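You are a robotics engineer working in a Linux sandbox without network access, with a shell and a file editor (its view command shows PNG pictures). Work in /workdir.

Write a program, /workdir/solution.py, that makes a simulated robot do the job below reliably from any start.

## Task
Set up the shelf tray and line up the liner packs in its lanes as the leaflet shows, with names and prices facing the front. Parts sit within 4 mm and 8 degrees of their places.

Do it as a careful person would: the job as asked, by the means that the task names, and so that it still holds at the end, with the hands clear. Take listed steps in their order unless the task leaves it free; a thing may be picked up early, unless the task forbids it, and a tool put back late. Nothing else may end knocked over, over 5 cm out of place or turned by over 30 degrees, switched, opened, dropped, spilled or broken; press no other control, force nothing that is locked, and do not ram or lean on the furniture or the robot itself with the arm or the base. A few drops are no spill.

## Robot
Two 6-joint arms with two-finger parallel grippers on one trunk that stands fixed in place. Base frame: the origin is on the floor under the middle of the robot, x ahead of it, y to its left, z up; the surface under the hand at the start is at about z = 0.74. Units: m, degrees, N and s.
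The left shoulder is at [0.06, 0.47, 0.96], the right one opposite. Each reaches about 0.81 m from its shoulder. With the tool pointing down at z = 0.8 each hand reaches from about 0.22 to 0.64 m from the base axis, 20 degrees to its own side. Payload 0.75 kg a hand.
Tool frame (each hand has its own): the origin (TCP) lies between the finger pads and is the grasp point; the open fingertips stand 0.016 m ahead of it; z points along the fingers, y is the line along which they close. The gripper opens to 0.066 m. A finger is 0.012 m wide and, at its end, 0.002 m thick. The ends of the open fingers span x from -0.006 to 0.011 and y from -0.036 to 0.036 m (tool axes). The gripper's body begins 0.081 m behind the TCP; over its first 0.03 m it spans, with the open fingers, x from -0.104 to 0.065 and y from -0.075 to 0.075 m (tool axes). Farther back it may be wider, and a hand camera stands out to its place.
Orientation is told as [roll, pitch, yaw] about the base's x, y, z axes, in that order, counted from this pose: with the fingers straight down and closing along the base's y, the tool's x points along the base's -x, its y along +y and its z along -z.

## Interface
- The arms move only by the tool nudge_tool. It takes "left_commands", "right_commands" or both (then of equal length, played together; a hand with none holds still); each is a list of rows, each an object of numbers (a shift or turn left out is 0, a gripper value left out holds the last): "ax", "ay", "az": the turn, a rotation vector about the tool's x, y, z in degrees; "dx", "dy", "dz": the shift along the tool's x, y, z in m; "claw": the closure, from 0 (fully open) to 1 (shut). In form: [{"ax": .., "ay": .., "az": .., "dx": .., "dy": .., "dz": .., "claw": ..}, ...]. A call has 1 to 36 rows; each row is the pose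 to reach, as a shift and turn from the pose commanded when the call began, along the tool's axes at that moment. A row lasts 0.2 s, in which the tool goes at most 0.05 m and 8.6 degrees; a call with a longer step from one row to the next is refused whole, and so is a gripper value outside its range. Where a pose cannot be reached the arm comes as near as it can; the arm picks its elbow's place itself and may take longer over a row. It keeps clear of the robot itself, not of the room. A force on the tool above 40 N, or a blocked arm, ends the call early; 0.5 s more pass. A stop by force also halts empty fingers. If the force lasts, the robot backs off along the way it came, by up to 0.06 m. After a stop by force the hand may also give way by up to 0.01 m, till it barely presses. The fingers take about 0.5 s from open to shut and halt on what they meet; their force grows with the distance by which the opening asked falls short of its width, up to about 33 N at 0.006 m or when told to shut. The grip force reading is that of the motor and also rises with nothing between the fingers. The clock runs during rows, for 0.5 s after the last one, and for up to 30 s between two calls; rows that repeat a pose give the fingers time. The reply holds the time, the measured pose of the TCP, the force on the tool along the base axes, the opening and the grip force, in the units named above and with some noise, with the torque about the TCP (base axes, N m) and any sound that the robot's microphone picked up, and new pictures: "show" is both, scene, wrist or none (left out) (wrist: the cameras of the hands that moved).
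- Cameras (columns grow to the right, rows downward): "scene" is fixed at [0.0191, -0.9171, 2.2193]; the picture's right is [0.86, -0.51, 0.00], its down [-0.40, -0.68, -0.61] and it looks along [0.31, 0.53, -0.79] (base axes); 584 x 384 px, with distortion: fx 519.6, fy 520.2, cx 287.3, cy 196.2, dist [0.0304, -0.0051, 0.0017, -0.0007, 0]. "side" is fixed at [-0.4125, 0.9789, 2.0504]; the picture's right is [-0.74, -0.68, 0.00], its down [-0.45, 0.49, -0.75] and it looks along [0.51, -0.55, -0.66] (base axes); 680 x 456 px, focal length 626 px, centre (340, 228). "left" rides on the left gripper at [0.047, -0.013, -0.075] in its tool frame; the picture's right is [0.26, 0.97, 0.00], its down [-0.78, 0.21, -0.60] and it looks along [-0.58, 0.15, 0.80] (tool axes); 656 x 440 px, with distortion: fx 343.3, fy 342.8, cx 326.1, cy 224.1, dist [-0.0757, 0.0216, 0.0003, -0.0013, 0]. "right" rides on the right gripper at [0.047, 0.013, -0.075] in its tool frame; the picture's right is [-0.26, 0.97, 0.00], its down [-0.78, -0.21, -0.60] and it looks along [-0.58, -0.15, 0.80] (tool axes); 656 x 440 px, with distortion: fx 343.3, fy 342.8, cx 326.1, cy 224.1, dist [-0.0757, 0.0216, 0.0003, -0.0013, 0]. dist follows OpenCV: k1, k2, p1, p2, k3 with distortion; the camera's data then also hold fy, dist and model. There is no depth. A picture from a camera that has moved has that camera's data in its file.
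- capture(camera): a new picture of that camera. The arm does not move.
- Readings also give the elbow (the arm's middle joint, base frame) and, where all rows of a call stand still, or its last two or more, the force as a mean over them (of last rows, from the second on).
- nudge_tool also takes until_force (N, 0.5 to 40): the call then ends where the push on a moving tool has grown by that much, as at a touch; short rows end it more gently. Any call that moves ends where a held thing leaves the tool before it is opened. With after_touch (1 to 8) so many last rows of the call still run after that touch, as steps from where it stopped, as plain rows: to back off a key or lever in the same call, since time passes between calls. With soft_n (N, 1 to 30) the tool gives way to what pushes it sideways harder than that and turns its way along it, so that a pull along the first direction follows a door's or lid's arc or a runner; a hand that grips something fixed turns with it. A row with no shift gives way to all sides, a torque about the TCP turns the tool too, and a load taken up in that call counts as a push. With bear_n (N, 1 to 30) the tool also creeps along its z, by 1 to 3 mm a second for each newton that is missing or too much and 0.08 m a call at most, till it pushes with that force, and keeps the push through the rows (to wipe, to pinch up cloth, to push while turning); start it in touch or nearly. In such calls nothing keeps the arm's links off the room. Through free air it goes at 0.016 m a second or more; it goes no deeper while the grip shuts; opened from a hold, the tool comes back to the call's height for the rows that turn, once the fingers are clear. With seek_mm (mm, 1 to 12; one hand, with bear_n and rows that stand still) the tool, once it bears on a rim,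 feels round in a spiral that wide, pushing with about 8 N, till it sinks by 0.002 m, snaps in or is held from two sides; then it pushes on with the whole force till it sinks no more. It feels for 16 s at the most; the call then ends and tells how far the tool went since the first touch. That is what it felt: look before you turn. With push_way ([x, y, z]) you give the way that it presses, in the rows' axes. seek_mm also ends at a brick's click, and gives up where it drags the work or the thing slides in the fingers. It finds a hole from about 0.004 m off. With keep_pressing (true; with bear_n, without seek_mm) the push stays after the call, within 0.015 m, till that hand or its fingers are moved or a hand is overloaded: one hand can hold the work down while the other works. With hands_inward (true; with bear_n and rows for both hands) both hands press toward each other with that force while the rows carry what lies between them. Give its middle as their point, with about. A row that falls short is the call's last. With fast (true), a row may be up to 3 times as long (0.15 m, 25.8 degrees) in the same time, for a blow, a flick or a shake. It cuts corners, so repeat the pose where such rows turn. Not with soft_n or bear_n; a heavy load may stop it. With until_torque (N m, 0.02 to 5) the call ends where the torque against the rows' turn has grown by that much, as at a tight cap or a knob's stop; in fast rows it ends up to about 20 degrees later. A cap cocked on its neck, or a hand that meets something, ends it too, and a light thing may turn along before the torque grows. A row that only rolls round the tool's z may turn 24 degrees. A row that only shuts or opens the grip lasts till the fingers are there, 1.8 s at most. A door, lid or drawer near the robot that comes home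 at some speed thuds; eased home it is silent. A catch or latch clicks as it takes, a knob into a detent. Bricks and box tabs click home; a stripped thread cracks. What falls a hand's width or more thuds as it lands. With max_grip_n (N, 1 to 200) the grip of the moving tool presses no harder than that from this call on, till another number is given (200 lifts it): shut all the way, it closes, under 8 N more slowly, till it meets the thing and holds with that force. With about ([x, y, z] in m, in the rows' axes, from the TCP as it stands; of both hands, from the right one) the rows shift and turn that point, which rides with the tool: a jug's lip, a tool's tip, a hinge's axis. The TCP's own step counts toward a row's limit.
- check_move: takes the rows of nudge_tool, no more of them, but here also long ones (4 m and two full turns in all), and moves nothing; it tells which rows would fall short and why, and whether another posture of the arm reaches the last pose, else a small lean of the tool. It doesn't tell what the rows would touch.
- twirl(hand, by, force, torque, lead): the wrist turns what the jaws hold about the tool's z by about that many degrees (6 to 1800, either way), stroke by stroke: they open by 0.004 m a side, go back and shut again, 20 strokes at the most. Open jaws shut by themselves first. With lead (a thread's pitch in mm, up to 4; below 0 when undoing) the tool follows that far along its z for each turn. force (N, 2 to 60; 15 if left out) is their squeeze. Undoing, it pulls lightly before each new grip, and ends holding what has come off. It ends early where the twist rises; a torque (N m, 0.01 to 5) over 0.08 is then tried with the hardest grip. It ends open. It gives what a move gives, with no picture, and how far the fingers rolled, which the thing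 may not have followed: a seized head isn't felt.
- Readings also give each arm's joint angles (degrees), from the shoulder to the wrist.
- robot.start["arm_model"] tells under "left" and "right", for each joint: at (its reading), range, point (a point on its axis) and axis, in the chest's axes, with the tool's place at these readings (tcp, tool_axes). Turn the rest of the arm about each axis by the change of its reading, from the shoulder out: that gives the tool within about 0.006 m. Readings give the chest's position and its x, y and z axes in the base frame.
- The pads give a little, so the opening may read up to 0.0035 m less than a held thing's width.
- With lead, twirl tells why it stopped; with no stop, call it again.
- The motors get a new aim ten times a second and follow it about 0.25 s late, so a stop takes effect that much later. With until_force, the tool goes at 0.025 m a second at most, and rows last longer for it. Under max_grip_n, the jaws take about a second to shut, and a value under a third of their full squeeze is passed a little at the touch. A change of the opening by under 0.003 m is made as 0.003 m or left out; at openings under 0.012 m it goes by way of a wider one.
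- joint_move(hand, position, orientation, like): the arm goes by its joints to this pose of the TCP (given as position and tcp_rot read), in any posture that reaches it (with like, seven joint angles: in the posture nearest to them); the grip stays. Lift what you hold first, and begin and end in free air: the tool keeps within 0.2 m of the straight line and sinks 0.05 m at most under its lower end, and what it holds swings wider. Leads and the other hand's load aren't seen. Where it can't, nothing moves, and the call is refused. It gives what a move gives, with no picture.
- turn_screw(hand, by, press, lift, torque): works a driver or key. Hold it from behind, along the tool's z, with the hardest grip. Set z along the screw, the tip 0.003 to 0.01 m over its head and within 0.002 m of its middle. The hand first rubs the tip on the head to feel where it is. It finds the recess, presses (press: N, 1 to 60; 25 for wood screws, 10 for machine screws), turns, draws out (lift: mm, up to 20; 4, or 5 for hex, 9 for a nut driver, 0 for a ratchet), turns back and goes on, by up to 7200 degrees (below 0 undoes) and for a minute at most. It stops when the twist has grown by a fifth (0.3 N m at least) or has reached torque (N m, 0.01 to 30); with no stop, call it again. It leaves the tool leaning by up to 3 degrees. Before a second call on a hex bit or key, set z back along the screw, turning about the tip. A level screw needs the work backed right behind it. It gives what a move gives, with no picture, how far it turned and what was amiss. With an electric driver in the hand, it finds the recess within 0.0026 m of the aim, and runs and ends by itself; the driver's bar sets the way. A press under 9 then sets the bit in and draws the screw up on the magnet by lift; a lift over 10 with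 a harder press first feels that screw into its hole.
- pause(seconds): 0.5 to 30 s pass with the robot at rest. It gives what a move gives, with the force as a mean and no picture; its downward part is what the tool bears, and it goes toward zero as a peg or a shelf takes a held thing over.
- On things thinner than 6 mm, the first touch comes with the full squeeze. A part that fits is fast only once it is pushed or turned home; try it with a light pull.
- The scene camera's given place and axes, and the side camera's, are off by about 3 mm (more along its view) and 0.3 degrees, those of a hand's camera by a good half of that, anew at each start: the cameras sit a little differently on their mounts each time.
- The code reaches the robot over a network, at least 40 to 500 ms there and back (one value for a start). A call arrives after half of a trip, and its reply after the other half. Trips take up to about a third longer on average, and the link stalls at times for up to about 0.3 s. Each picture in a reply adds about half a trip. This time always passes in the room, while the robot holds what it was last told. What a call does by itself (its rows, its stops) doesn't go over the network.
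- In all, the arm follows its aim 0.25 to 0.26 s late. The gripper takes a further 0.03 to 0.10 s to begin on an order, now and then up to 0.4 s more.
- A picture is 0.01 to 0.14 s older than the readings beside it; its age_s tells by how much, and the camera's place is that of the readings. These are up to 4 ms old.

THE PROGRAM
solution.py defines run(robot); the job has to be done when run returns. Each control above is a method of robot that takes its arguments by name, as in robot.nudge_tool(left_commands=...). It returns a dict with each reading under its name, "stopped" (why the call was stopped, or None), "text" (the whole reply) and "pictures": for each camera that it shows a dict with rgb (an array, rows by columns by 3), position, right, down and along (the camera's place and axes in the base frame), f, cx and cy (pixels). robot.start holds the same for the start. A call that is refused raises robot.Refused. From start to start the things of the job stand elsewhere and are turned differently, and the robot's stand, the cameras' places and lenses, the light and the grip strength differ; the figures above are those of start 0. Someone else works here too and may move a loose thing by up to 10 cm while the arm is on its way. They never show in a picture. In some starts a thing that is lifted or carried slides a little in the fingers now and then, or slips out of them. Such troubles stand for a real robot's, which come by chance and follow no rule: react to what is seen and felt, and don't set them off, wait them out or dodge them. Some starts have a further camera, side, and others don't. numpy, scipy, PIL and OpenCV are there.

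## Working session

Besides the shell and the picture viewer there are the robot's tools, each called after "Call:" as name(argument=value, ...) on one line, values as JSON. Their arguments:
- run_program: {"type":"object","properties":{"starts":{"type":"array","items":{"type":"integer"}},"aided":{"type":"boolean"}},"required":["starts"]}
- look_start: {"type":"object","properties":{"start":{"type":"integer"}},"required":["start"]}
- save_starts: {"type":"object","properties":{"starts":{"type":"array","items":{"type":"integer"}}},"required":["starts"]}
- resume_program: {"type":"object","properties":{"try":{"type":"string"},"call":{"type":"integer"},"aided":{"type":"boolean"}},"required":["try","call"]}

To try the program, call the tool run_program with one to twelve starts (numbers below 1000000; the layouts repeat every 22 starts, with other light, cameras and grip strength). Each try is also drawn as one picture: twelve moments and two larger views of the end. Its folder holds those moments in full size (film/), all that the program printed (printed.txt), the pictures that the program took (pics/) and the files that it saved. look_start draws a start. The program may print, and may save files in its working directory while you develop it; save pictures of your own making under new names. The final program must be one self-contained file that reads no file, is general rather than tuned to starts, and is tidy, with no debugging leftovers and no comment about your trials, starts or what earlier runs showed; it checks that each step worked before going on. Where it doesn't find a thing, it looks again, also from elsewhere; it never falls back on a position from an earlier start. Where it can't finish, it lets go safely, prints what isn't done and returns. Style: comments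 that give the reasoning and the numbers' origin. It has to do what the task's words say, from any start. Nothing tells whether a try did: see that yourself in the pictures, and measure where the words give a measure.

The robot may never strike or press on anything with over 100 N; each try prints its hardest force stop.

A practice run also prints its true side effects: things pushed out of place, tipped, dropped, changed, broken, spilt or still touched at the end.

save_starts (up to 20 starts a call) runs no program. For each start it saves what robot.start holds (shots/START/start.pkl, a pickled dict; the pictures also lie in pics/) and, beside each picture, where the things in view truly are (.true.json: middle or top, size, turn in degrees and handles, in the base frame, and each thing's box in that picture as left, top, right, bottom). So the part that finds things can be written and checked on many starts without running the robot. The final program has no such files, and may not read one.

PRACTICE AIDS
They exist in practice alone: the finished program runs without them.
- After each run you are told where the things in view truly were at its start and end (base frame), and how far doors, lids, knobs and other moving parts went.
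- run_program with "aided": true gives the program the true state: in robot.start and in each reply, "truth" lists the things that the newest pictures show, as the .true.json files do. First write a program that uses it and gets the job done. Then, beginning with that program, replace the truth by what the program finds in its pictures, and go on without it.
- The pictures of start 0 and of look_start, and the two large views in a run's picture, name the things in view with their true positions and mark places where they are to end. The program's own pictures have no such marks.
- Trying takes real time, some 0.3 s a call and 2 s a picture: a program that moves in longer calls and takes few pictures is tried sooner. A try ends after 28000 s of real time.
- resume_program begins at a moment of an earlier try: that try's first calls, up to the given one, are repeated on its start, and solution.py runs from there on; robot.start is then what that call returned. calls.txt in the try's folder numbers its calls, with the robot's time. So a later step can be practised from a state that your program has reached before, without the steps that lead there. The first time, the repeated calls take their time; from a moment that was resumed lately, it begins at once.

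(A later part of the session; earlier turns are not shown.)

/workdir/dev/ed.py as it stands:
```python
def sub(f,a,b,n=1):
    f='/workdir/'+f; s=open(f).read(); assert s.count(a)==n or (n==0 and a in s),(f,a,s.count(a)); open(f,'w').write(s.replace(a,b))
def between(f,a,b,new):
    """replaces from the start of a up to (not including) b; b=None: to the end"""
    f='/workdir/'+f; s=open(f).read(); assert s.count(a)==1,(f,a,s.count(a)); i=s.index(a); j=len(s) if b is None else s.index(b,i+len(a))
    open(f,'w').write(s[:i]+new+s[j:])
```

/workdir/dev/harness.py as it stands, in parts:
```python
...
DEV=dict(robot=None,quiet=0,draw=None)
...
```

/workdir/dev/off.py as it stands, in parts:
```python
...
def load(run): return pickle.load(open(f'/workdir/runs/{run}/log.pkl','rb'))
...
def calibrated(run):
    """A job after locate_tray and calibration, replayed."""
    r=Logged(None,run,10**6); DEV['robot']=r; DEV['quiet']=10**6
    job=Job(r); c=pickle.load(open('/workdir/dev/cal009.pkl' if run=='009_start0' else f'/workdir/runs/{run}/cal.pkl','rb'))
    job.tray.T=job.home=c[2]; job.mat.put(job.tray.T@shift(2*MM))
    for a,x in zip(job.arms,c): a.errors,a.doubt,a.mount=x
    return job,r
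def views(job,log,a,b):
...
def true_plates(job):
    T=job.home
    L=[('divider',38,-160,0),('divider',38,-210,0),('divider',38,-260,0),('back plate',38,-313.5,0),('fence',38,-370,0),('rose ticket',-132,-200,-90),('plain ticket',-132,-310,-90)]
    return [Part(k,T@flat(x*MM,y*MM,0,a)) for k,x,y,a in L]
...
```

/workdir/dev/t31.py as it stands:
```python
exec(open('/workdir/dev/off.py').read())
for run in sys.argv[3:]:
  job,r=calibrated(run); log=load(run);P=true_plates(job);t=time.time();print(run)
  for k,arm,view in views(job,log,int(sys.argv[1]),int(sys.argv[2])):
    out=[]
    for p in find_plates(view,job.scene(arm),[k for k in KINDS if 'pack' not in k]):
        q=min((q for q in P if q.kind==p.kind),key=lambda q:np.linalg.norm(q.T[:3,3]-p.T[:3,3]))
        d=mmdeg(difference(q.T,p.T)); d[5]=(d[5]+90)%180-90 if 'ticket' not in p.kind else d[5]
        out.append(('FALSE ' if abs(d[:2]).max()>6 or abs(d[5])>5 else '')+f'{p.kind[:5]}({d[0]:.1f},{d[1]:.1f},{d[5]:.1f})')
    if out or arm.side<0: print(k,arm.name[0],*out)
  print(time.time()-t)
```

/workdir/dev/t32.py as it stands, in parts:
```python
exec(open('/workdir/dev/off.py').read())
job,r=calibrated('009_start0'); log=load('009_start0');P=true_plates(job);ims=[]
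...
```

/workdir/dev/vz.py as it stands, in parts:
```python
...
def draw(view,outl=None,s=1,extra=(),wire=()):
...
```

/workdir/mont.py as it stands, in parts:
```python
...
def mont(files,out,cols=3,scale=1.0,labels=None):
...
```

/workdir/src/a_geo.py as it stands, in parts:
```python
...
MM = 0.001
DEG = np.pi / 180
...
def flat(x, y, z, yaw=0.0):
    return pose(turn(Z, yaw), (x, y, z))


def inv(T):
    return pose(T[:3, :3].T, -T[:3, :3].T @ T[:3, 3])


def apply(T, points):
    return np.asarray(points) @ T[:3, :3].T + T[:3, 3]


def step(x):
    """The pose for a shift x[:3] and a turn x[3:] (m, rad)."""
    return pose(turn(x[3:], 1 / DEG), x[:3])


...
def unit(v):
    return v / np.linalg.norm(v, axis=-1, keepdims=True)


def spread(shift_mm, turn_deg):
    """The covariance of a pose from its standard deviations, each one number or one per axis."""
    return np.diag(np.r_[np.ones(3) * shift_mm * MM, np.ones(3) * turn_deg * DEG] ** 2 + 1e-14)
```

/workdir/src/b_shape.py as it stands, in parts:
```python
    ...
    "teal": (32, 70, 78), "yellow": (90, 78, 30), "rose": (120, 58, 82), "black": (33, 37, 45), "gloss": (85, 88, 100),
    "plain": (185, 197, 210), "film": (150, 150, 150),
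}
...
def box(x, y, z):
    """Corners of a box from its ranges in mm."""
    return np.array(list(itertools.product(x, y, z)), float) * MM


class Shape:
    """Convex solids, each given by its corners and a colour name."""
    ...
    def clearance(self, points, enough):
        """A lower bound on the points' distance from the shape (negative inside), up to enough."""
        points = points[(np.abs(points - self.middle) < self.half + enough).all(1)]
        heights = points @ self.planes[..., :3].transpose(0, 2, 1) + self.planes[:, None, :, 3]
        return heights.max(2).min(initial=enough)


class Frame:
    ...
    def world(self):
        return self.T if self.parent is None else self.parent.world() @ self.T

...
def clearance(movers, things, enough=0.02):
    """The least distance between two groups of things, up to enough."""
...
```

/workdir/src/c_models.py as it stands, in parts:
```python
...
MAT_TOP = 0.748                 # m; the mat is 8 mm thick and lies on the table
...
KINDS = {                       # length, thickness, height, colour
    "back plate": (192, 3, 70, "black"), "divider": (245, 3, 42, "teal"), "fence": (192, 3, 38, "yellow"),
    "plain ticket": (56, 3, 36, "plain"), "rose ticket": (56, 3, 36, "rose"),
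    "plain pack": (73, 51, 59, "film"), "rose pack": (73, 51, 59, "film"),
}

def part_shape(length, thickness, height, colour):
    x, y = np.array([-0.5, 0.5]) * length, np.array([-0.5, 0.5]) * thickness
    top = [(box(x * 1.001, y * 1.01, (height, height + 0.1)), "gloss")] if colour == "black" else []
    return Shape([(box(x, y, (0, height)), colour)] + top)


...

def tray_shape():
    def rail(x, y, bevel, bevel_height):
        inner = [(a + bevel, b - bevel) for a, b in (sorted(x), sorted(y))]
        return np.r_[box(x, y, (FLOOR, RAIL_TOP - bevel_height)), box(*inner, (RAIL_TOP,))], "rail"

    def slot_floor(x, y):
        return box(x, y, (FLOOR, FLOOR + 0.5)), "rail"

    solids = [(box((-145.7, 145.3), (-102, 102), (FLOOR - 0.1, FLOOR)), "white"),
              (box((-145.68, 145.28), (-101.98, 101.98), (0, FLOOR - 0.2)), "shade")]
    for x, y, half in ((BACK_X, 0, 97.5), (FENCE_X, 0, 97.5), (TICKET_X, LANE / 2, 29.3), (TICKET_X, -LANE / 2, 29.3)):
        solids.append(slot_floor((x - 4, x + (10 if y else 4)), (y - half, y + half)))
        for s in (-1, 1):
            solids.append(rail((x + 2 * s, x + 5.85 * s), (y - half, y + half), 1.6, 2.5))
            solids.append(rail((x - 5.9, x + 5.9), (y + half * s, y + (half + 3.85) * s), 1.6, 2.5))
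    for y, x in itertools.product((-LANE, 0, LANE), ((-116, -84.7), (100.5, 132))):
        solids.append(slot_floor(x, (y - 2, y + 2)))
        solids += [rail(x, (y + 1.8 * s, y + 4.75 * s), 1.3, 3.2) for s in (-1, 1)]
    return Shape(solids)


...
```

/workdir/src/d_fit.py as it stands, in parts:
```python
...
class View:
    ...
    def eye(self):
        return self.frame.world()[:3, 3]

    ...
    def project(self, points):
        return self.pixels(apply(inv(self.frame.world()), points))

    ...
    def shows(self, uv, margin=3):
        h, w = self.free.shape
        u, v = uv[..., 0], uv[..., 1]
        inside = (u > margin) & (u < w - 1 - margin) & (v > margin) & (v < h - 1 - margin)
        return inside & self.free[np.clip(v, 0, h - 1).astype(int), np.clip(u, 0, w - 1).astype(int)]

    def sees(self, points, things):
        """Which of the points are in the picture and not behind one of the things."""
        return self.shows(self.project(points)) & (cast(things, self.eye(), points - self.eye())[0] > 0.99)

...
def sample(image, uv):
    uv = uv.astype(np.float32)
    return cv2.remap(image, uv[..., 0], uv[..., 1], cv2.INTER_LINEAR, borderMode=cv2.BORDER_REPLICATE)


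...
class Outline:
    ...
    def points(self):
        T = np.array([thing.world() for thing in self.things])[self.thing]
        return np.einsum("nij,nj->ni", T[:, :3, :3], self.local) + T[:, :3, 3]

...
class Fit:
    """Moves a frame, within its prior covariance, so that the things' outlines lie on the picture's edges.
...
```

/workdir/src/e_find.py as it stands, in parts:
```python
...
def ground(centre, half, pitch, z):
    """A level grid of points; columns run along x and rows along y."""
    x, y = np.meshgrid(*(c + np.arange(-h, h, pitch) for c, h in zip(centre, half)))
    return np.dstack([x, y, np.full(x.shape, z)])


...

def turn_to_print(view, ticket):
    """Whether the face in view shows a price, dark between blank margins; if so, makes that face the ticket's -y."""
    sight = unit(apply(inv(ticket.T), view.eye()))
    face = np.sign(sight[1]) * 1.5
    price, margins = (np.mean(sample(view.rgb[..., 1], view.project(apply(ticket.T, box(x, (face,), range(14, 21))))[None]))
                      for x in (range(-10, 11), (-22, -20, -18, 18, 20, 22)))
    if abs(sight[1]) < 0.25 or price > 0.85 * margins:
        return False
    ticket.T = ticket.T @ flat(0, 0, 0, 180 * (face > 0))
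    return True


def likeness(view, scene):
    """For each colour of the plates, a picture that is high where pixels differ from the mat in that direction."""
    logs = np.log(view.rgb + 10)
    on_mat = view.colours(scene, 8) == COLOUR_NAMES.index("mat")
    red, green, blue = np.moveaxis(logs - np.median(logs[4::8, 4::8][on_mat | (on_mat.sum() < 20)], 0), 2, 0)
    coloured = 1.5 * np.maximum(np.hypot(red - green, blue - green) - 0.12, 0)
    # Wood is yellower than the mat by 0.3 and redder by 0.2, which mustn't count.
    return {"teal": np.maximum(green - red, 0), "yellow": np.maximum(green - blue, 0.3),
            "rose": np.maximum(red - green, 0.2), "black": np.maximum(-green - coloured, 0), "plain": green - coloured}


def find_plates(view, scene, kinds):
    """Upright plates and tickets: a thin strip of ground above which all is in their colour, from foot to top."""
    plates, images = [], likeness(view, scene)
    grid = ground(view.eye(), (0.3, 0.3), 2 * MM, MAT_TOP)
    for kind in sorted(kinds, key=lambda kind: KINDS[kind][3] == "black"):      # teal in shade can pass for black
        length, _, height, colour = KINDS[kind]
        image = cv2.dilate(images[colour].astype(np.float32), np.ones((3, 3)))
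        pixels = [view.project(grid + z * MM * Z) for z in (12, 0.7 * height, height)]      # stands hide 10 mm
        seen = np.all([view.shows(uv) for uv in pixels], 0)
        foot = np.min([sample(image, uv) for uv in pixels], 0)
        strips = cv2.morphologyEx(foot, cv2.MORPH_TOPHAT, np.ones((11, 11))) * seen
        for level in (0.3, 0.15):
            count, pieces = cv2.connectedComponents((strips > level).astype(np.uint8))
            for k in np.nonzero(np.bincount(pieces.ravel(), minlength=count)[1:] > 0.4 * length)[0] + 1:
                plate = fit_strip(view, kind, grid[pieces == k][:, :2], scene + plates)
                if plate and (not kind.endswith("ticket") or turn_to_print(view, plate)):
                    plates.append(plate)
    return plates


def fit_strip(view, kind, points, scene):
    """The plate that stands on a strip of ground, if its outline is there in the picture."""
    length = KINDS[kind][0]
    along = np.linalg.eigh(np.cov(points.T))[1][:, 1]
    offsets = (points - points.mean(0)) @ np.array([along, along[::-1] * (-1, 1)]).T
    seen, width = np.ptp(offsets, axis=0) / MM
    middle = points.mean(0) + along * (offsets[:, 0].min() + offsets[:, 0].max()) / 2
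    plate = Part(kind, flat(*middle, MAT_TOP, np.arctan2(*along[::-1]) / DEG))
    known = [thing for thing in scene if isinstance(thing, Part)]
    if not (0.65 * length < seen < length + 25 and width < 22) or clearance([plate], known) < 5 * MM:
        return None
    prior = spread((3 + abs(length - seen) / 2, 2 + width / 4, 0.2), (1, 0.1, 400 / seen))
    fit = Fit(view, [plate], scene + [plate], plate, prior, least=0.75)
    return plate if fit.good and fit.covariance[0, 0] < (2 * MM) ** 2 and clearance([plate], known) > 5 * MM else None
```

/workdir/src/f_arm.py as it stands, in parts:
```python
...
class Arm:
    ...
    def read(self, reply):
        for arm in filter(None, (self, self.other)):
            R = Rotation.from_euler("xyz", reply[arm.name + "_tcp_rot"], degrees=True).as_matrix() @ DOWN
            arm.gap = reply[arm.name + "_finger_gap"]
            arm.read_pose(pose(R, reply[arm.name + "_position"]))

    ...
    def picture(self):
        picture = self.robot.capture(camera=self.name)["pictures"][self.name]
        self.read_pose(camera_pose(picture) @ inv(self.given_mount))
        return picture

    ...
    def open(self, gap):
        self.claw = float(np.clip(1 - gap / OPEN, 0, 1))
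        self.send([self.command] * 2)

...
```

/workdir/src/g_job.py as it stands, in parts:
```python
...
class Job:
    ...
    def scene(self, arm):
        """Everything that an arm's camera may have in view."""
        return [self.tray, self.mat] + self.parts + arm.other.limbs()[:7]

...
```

```bash
cd /workdir && cat mont.py; cat > dev/t33.py <<'E'
exec(open('/workdir/dev/off.py').read())
run=sys.argv[1];ks=list(map(int,sys.argv[2:]))
job,r=calibrated(run); log=load(run);P=true_plates(job);ims=[]
for k,arm,view in views(job,log,1,max(ks)+1):
    if k in ks:
        im=draw(view); cv2.putText(im,str(k),(5,20),0,.7,(0,255,255),2); ims.append(im)
while len(ims)%3: ims.append(ims[0]*0)
cv2.imwrite('v/a.png',np.vstack([np.hstack(ims[i:i+3]) for i in range(0,len(ims),3)]))
E
python3 dev/t33.py 009_start0 47 51 55 59 63 67 69 71 73
```

```text
import sys,cv2,numpy as np
def mont(files,out,cols=3,scale=1.0,labels=None):
    ims=[cv2.imread(f) if isinstance(f,str) else f for f in files]
    ims=[cv2.resize(i,None,fx=scale,fy=scale,interpolation=cv2.INTER_CUBIC if scale>1 else cv2.INTER_AREA) for i in ims]
    H=max(i.shape[0] for i in ims);W=max(i.shape[1] for i in ims)
    rows=(len(ims)+cols-1)//cols
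    o=np.zeros((rows*H,cols*W,3),np.uint8)
    for k,i in enumerate(ims):
        r,c=divmod(k,cols);o[r*H:r*H+i.shape[0],c*W:c*W+i.shape[1]]=i
        l=labels[k] if labels else (files[k][-28:] if isinstance(files[k],str) else str(k))
        cv2.putText(o,str(l),(c*W+3,r*H+14),0,0.45,(0,255,255),1)
    cv2.imwrite(out,o)
if __name__=='__main__':
    mont(sys.argv[4:],sys.argv[1],int(sys.argv[2]),float(sys.argv[3]))
```

View /workdir/v/a.png

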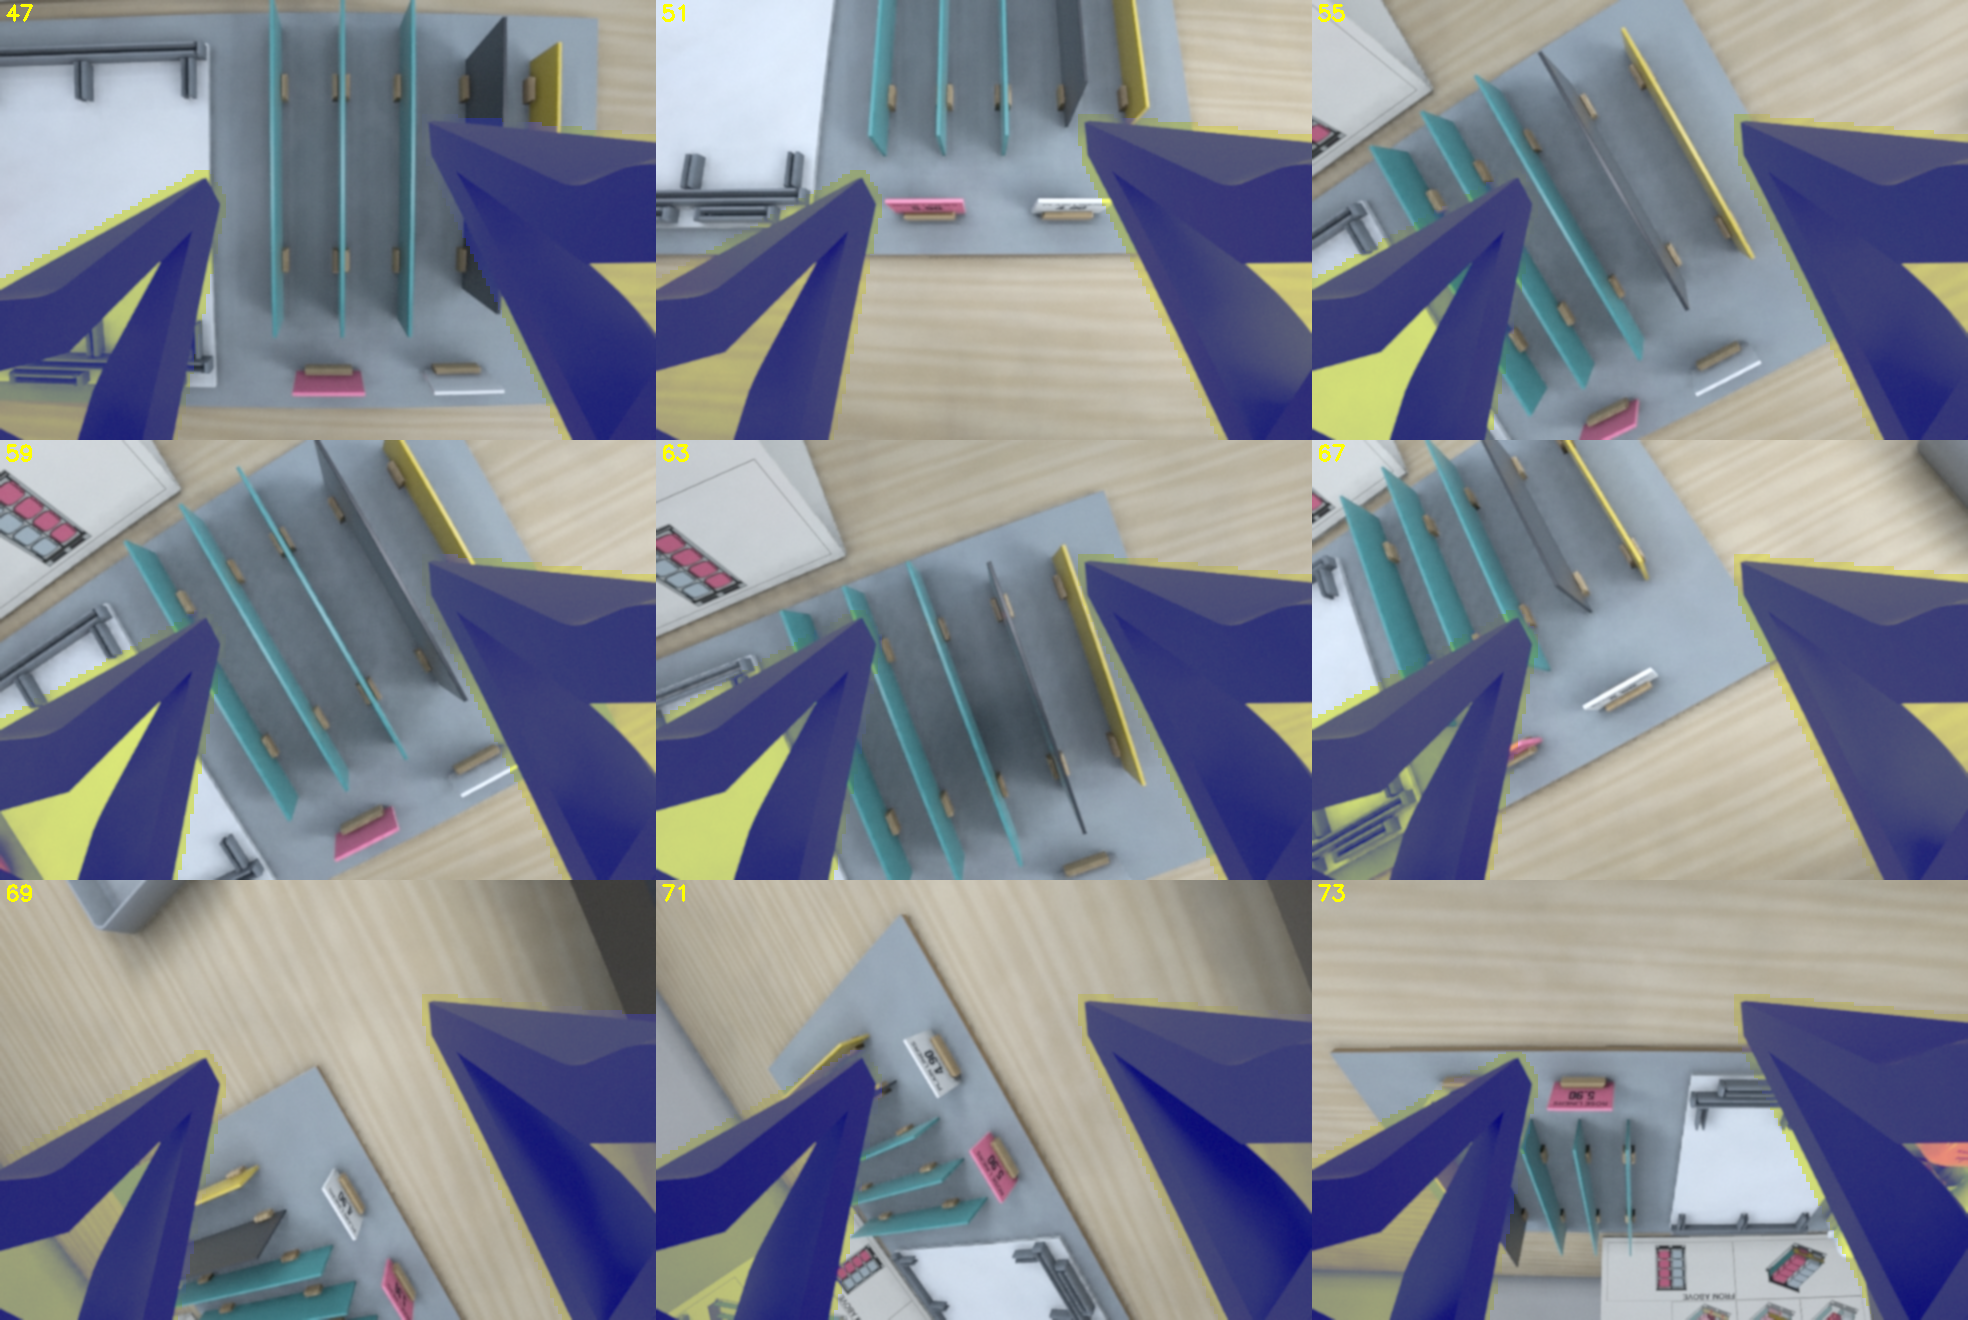

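```bash
cd /workdir && cat > dev/t34.py <<'E'
exec(open('/workdir/dev/off.py').read())
run='009_start0'
job,r=calibrated(run); log=load(run);P=true_plates(job);ims=[]
for k,arm,view in views(job,log,40,110):
    for p in P[5:]:
        c=apply(p.T,[0,0,.02]); uv=view.project(c)
        if not view.sees(apply(p.T,box((-28,28),(0,),(12,36))),job.scene(arm)).all(): continue
        s=unit(apply(inv(p.T),view.eye())); f=np.sign(s[1])*1.5
        g=lambda B: sample(view.rgb,view.project(apply(p.T,B))[None])[0].mean(0).round().astype(int)
        print(k,p.kind[:5],s,'top',g(box(range(-20,21,4),(0,),(36,))),'face',g(box((-23,-21,21,23),(f,),(14,18,22))),'price',g(box(range(-10,11),(f,),range(14,21))),'mat',g(box((-36,36),(0,),(14,18,22))))
        if p.kind[0]=='p' :
            u,v=uv.round().astype(int); im=cv2.getRectSubPix(draw(view),(120,120),(float(u),float(v))); im=cv2.resize(im,None,fx=3,fy=3,interpolation=cv2.INTER_CUBIC); ims.append(im)
mont(ims,'v/a.png',5)
E
python3 dev/t34.py
```

```text
47 rose  [0.  0.5 0.9] top [187  93 139] face [99 47 71] price [88 41 62] mat [ 96 109 124]
47 plain [-0.3  0.4  0.8] top [184 199 217] face [100 113 127] price [ 88  99 111] mat [106 122 138]
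51 rose  [ 0.1 -0.2  1. ] top [232 140 187] face [153  71 100] price [97 46 65] mat [124 140 159]
55 plain [0.1 0.5 0.9] top [194 210 229] face [102 116 130] price [ 88  99 110] mat [110 126 143]
59 rose  [0.2 0.4 0.9] top [199  99 148] face [108  52  78] price [91 44 65] mat [106 120 136]
67 plain [ 0.1 -0.2  1. ] top [239 246 248] face [151 162 173] price [110 117 124] mat [133 152 171]
69 plain [ 0.4 -0.4  0.8] top [201 215 231] face [145 155 164] price [86 93 99] mat [111 128 144]
71 rose  [ 0.3 -0.6  0.7] top [193 112 152] face [148  65  95] price [83 39 57] mat [105 121 137]
71 plain [-0.  -0.6  0.8] top [203 217 232] face [149 159 168] price [82 89 96] mat [110 127 144]
73 rose  [-0.2 -0.6  0.8] top [189 119 157] face [146  64  95] price [81 38 56] mat [104 119 135]
75 rose  [-0.6 -0.5  0.6] top [203 123 153] face [153  66  91] price [85 40 54] mat [103 114 121]
83 plain [ 0.5 -0.2  0.9] top [245 250 252] face [164 175 184] price [ 94 102 109] mat [132 149 167]
85 rose  [ 0.4 -0.2  0.9] top [232 130 180] face [153  70 100] price [91 44 62] mat [121 134 152]
85 plain [-0.  -0.2  1. ] top [229 243 252] face [156 167 177] price [ 87  94 101] mat [117 135 152]
87 rose  [-0.2 -0.2  1. ] top [240 139 189] face [159  72 104] price [93 45 63] mat [115 130 149]
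87 plain [-0.5 -0.2  0.8] top [240 251 253] face [156 166 174] price [ 98 104 111] mat [118 131 145]
```

View /workdir/v/a.png

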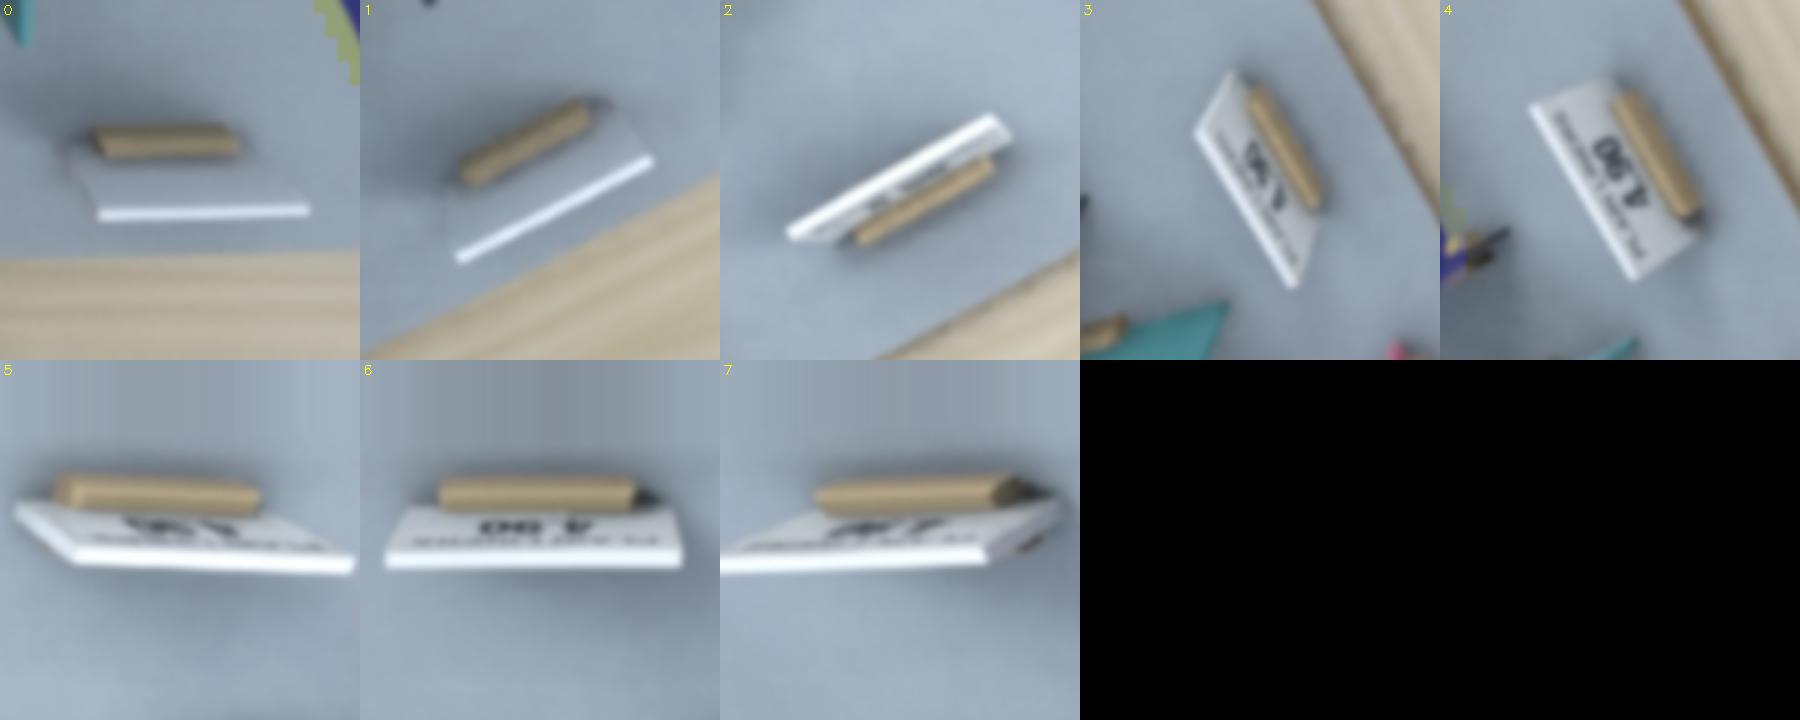

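```bash
cd /workdir && cat > /tmp/e.py <<'E'
exec(open('/workdir/dev/ed.py').read())
sub('src/b_shape.py','"plain": (185, 197, 210)','"plain": (142, 146, 152)')
between('src/c_models.py','def part_shape','def tray_shape','''def part_shape(kind, standing):
    """A part's solids; on the mat, a plate's lowest 10 mm are hidden between the blocks of its stand."""
    length, thickness, height, colour = KINDS[kind]
    x, y = np.array([-0.5, 0.5]) * length, np.array([-0.5, 0.5]) * thickness
    solids = [(box(x, y, (0, height)), "shade" if colour == "plain" else colour)]
    if colour in ("black", "plain"):        # grey things are told by their lit top edge
        solids.append((box(x * 1.001, y * 1.01, (height, height + 0.1)), "gloss" if colour == "black" else "white"))
    if colour == "plain":                   # only the printed face is lighter than the mat
        solids.append((box(x * 1.001, (y[0] - 0.1, y[0]), (0, height - 0.1)), colour))
    if standing and colour != "film":
        solids.append((box(x * 1.01, (-7, 7), (0, 10)), "film"))
    return Shape(solids)


SHAPES = {(kind, standing): part_shape(kind, standing) for kind in KINDS for standing in (False, True)}


class Part(Frame):
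    """A plate, ticket or pack. Origin: the middle of its underside; x runs along it; any print faces -y."""

    def __init__(self, kind, T, standing=True):
        super().__init__(T, None, SHAPES[kind, standing])
        self.kind, self.is_pack = kind, kind.endswith("pack")
        self.length, self.thickness, self.height = np.array(KINDS[kind][:3]) * MM


''')
between('src/e_find.py','def turn_to_print','def likeness','''def shows_price(view, ticket):
    """Whether a ticket's -y face is in view and has a price on it: dark between blank margins."""
    price, margins = (sample(view.rgb[..., 1], view.project(apply(ticket.world(), box(x, (-1.5,), range(14, 21))))[None]).mean()
                      for x in (range(-10, 11), (-23, -22, -21, 21, 22, 23)))
    return unit(apply(inv(ticket.world()), view.eye()))[1] < -0.15 and price < 0.75 * margins


''')
between('src/e_find.py','def find_plates',None,'''def find_plates(view, scene, kinds):
    """Upright plates and tickets: a thin strip of ground above which all is in their colour, from foot to top."""
    plates, images = [], likeness(view, scene)
    grid = ground(view.eye(), (0.36, 0.36), 2 * MM, MAT_TOP)
    for kind in sorted(kinds, key=lambda kind: KINDS[kind][3] == "black"):      # teal in shade can pass for black
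        length, _, height, colour = KINDS[kind]
        image = cv2.dilate(images[colour].astype(np.float32), np.ones((3, 3)))
        heights = (height,) if colour == "plain" else (12, 0.7 * height, height)
        pixels = [view.project(grid + z * MM * Z) for z in heights]
        seen = np.all([view.shows(uv) for uv in pixels], 0)
        foot = np.min([sample(image, uv) for uv in pixels], 0)
        strips = cv2.morphologyEx(foot, cv2.MORPH_TOPHAT, np.ones((11, 11))) * seen
        for level in (0.45, 0.3, 0.15):
            count, pieces = cv2.connectedComponents((strips > level).astype(np.uint8))
            for k in np.nonzero(np.bincount(pieces.ravel(), minlength=count)[1:] > 0.4 * length)[0] + 1:
                plates += filter(None, [fit_strip(view, kind, grid[pieces == k][:, :2], scene + plates)])
    return plates


def fit_strip(view, kind, points, scene):
    """The plate that stands on a strip of ground, if its outline is there in the picture. Its -y faces the camera."""
    length = KINDS[kind][0]
    along = np.linalg.eigh(np.cov(points.T))[1][:, 1]
    offsets = (points - points.mean(0)) @ np.array([along, along[::-1] * (-1, 1)]).T
    seen, width = np.ptp(offsets, axis=0) / MM
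    middle = points.mean(0) + along * (offsets[:, 0].min() + offsets[:, 0].max()) / 2
    along *= np.sign(along[::-1] * (-1, 1) @ (middle - view.eye()[:2]))
    plate = Part(kind, flat(*middle, MAT_TOP, np.arctan2(*along[::-1]) / DEG))
    known = scene[:1] + [thing for thing in scene if isinstance(thing, Part)]       # the tray comes first
    if not (0.65 * length < seen < length + 25 and width < 22) or clearance([plate], known) < 2 * MM:
        return None
    prior = spread((3 + abs(length - seen) / 2, 2 + width / 4, 0.2), (1, 0.1, 400 / seen))
    fit = Fit(view, [plate], scene + [plate], plate, prior, least=0.75)
    sure = fit.good and fit.covariance[0, 0] < (2 * MM) ** 2 and clearance([plate], known) > 2 * MM
    return plate if sure and (not kind.endswith("ticket") or shows_price(view, plate)) else None
''')
E
python3 /tmp/e.py && time python3 dev/t31.py 4 110 009_start0 2>&1 | tail -70
```

```text
009_start0
8 l divid(0.3,-0.5,-0.2)
27 r
29 r
31 r
34 r
37 r
39 r
41 r
43 r
47 r divid(0.3,-0.8,0.0) divid(0.1,-0.1,0.0)
51 r plain(-0.7,-0.8,-0.2) rose (0.2,-0.3,0.1)
55 r divid(0.0,-0.1,0.0)
59 r divid(0.1,-0.4,-0.0) divid(-0.1,-0.6,0.0)
63 r fence(-0.0,-1.1,0.0)
67 r divid(-0.4,-0.2,0.0) plain(0.4,-0.6,-0.0)
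69 r divid(1.2,0.7,0.1) plain(0.2,-0.7,-0.2)
71 r plain(0.9,-0.8,-0.1) rose (0.5,0.2,0.2)
73 r rose (0.8,-0.1,-0.1)
75 l rose (1.3,-0.2,0.4)
83 r fence(-0.1,-0.3,0.0) plain(0.1,-0.6,-0.0)
85 r fence(-0.1,-1.3,-0.1) plain(0.7,-0.6,0.2) rose (0.1,-0.6,0.1)
87 r divid(0.1,-1.1,-0.1) plain(1.2,-0.6,0.4) rose (0.8,-0.5,-0.1)
97 r fence(0.3,-0.2,0.0)
99 r divid(0.3,0.3,0.0) divid(0.3,0.2,0.0) fence(-0.1,-0.5,-0.0)
101 r back (-0.6,0.3,0.0)
55.350608587265015
real	0m56.048s
user	1m3.857s
sys	0m6.819s
```

```bash
cd /workdir && cat > dev/t35.py <<'E'
exec(open('/workdir/dev/off.py').read())
run=sys.argv[1];ks=list(map(int,sys.argv[3:]))
job,r=calibrated(run); log=load(run);ims=[]
DEV['fits']=1;DEV['quiet']=0
def dr(view,fit,what):
    T=fit.frame.T; fit.frame.T=fit.start@step(fit.moved)
    ims.append(draw(view,fit.outline)); cv2.putText(ims[-1],f'{what} {fit.share:.2f}',(5,40),0,.7,(0,255,255),2); fit.frame.T=T
DEV['draw']=dr
for k,arm,view in views(job,log,1,max(ks)+1):
    if k in ks:
        print(k); find_plates(view,job.scene(arm),[k for k in KINDS if 'pack' not in k and (sys.argv[2] in k or sys.argv[2]=='all')])
mont(ims[:12],'v/a.png',3)
E
python3 dev/t35.py 009_start0 all 47 55 63
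```

```text
47
[0]     fit divider ok 0.98 n=91 moved [-2.5  0.4 -0.  -0.  -0.  -0. ] sd [0.6 0.6 0.2 0.8 0.1 0.1]
[0]     fit divider BAD 1.00 n=17 moved [-2.3  0.5 -0.   0.3 -0.   0. ] sd [0.8 0.6 0.2 0.8 0.1 0.1]
[0]     fit divider ok 1.00 n=94 moved [ 2.3  0.2 -0.   0.1 -0.   0.1] sd [0.6 0.5 0.2 0.7 0.1 0.1]
[0]     fit plain ticket ok 0.95 n=56 moved [-6.2 -0.3  0.   0.1 -0.  -1.1] sd [0.6 0.6 0.2 1.  0.1 0.4]
[0]     fit plain ticket ok 0.92 n=24 moved [ 1.2 -0.3 -0.   0.1  0.  -0.8] sd [9.  0.6 0.2 1.  0.1 0.5]
[0]     fit plain ticket BAD 0.42 n=23 moved [ 2.2 -5.7 -0.   0.1  0.   0.3] sd [1.1 0.7 0.2 1.  0.1 0.8]
[0]     fit plain ticket ok 0.95 n=56 moved [-0.2  0.2  0.   0.  -0.   0.9] sd [0.6 0.6 0.2 1.  0.1 0.4]
[0]     fit plain ticket ok 0.93 n=25 moved [ 6.2 -0.5 -0.   0.1  0.   0. ] sd [3.8 0.6 0.2 1.  0.1 0.5]
[0]     fit plain ticket ok 0.95 n=56 moved [-0.1  0.4  0.   0.  -0.   0. ] sd [0.7 0.6 0.2 1.  0.1 0.4]
[0]     fit plain ticket ok 0.86 n=56 moved [-0.4 -7.3 -0.   0.3 -0.   0.1] sd [0.7 0.6 0.2 1.  0.1 0.4]
[0]     fit rose ticket ok 1.00 n=29 moved [ 0.9  1.3  0.  -0.1 -0.   0.1] sd [0.3 0.6 0.2 1.  0.1 0.7]
[0]     fit rose ticket ok 1.00 n=29 moved [-0.1  1.5  0.  -0.1 -0.   0.1] sd [0.3 0.6 0.2 1.  0.1 0.7]
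[0]     fit rose ticket ok 1.00 n=29 moved [-0.1  2.   0.  -0.1 -0.   0. ] sd [0.3 0.6 0.2 1.  0.1 0.7]
55
[0]     fit divider ok 1.00 n=94 moved [ 1.7  0.9  0.  -0.2 -0.   0. ] sd [0.5 0.5 0.2 0.8 0.1 0.1]
[0]     fit fence BAD 0.79 n=11 moved [ 0.2 -0.5  0.   0.1  0.  -0.2] sd [0.7 0.6 0.2 0.9 0.1 0.2]
[0]     fit plain ticket ok 0.98 n=63 moved [ 0.5 -0.1  0.   0.  -0.  -0.3] sd [0.4 0.6 0.2 1.  0.1 0.4]
[0]     fit plain ticket ok 0.97 n=62 moved [ 0.5  0.1  0.  -0.  -0.  -0. ] sd [0.4 0.6 0.2 1.  0.1 0.4]
[0]     fit plain ticket ok 0.98 n=63 moved [-0.5  0.2  0.  -0.  -0.  -0.4] sd [0.4 0.6 0.2 1.  0.1 0.4]
[0]     fit plain ticket ok 0.91 n=40 moved [-4.5  0.9 -0.  -0.1 -0.  -0.2] sd [2.3 0.6 0.2 1.  0.1 0.4]
[0]     fit plain ticket ok 0.85 n=44 moved [ 0.  -1.9 -0.   0.1 -0.   0.7] sd [9.  0.6 0.2 1.  0.1 0.6]
[0]     fit plain ticket BAD 0.50 n=21 moved [-0.1 -1.5 -0.   0.1 -0.   3.2] sd [12.5  0.7  0.2  1.   0.1  1.7]
63
[0]     fit divider BAD 0.00 n=0 moved [0. 0. 0. 0. 0. 0.] sd [43.5  3.1  0.2  1.   0.1  2.4]
[0]     fit divider ok 1.00 n=54 moved [ 0.1  1.   0.  -0.1 -0.   0.9] sd [40.5  0.7  0.2  1.   0.1  0.1]
[0]     fit divider BAD 1.00 n=19 moved [-0.4  0.3 -0.   0.3 -0.  -0. ] sd [0.5 0.6 0.2 0.8 0.1 0.1]
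[0]     fit divider ok 1.00 n=54 moved [ 0.1  0.9  0.  -0.  -0.   0.3] sd [39.5  0.7  0.2  1.   0.1  0.1]
[0]     fit fence ok 0.98 n=62 moved [ 2.4  1.  -0.   0.1  0.  -0.1] sd [0.5 0.6 0.2 0.9 0.1 0.1]
[0]     fit plain ticket BAD 0.64 n=34 moved [-0.  -3.  -0.   0.1 -0.   3.4] sd [9.7 0.7 0.2 1.  0.1 0.5]
[0]     fit plain ticket ok 0.91 n=39 moved [-5.4 -0.4 -0.   0.  -0.   0.2] sd [1.4 0.6 0.2 1.  0.1 0.4]
[0]     fit plain ticket BAD 0.64 n=34 moved [-0.  -3.5 -0.   0.1 -0.   5.2] sd [7.6 0.7 0.2 1.  0.1 0.5]
[0]     fit plain ticket ok 0.86 n=36 moved [-0.4 -3.6 -0.   0.1  0.  -1.8] sd [7.8 0.6 0.2 1.  0.1 0.5]
[0]     fit plain ticket ok 0.89 n=57 moved [-1.8 -1.1 -0.  -0.  -0.  -0.5] sd [1.2 0.6 0.2 1.  0.1 0.4]
[0]     fit plain ticket ok 0.86 n=49 moved [  3.  -17.4  -0.    0.4  -0.    2.1] sd [4.  0.6 0.2 1.  0.1 0.5]
[0]     fit rose ticket BAD 0.00 n=0 moved [0. 0. 0. 0. 0. 0.] sd [7.7 4.7 0.2 1.  0.1 8.6]
[0]     fit rose ticket BAD 0.00 n=0 moved [0. 0. 0. 0. 0. 0.] sd [7.1 4.9 0.2 1.  0.1 8.4]
[0]     fit rose ticket BAD 0.00 n=0 moved [0. 0. 0. 0. 0. 0.] sd [6.6 5.2 0.2 1.  0.1 8.2]
```

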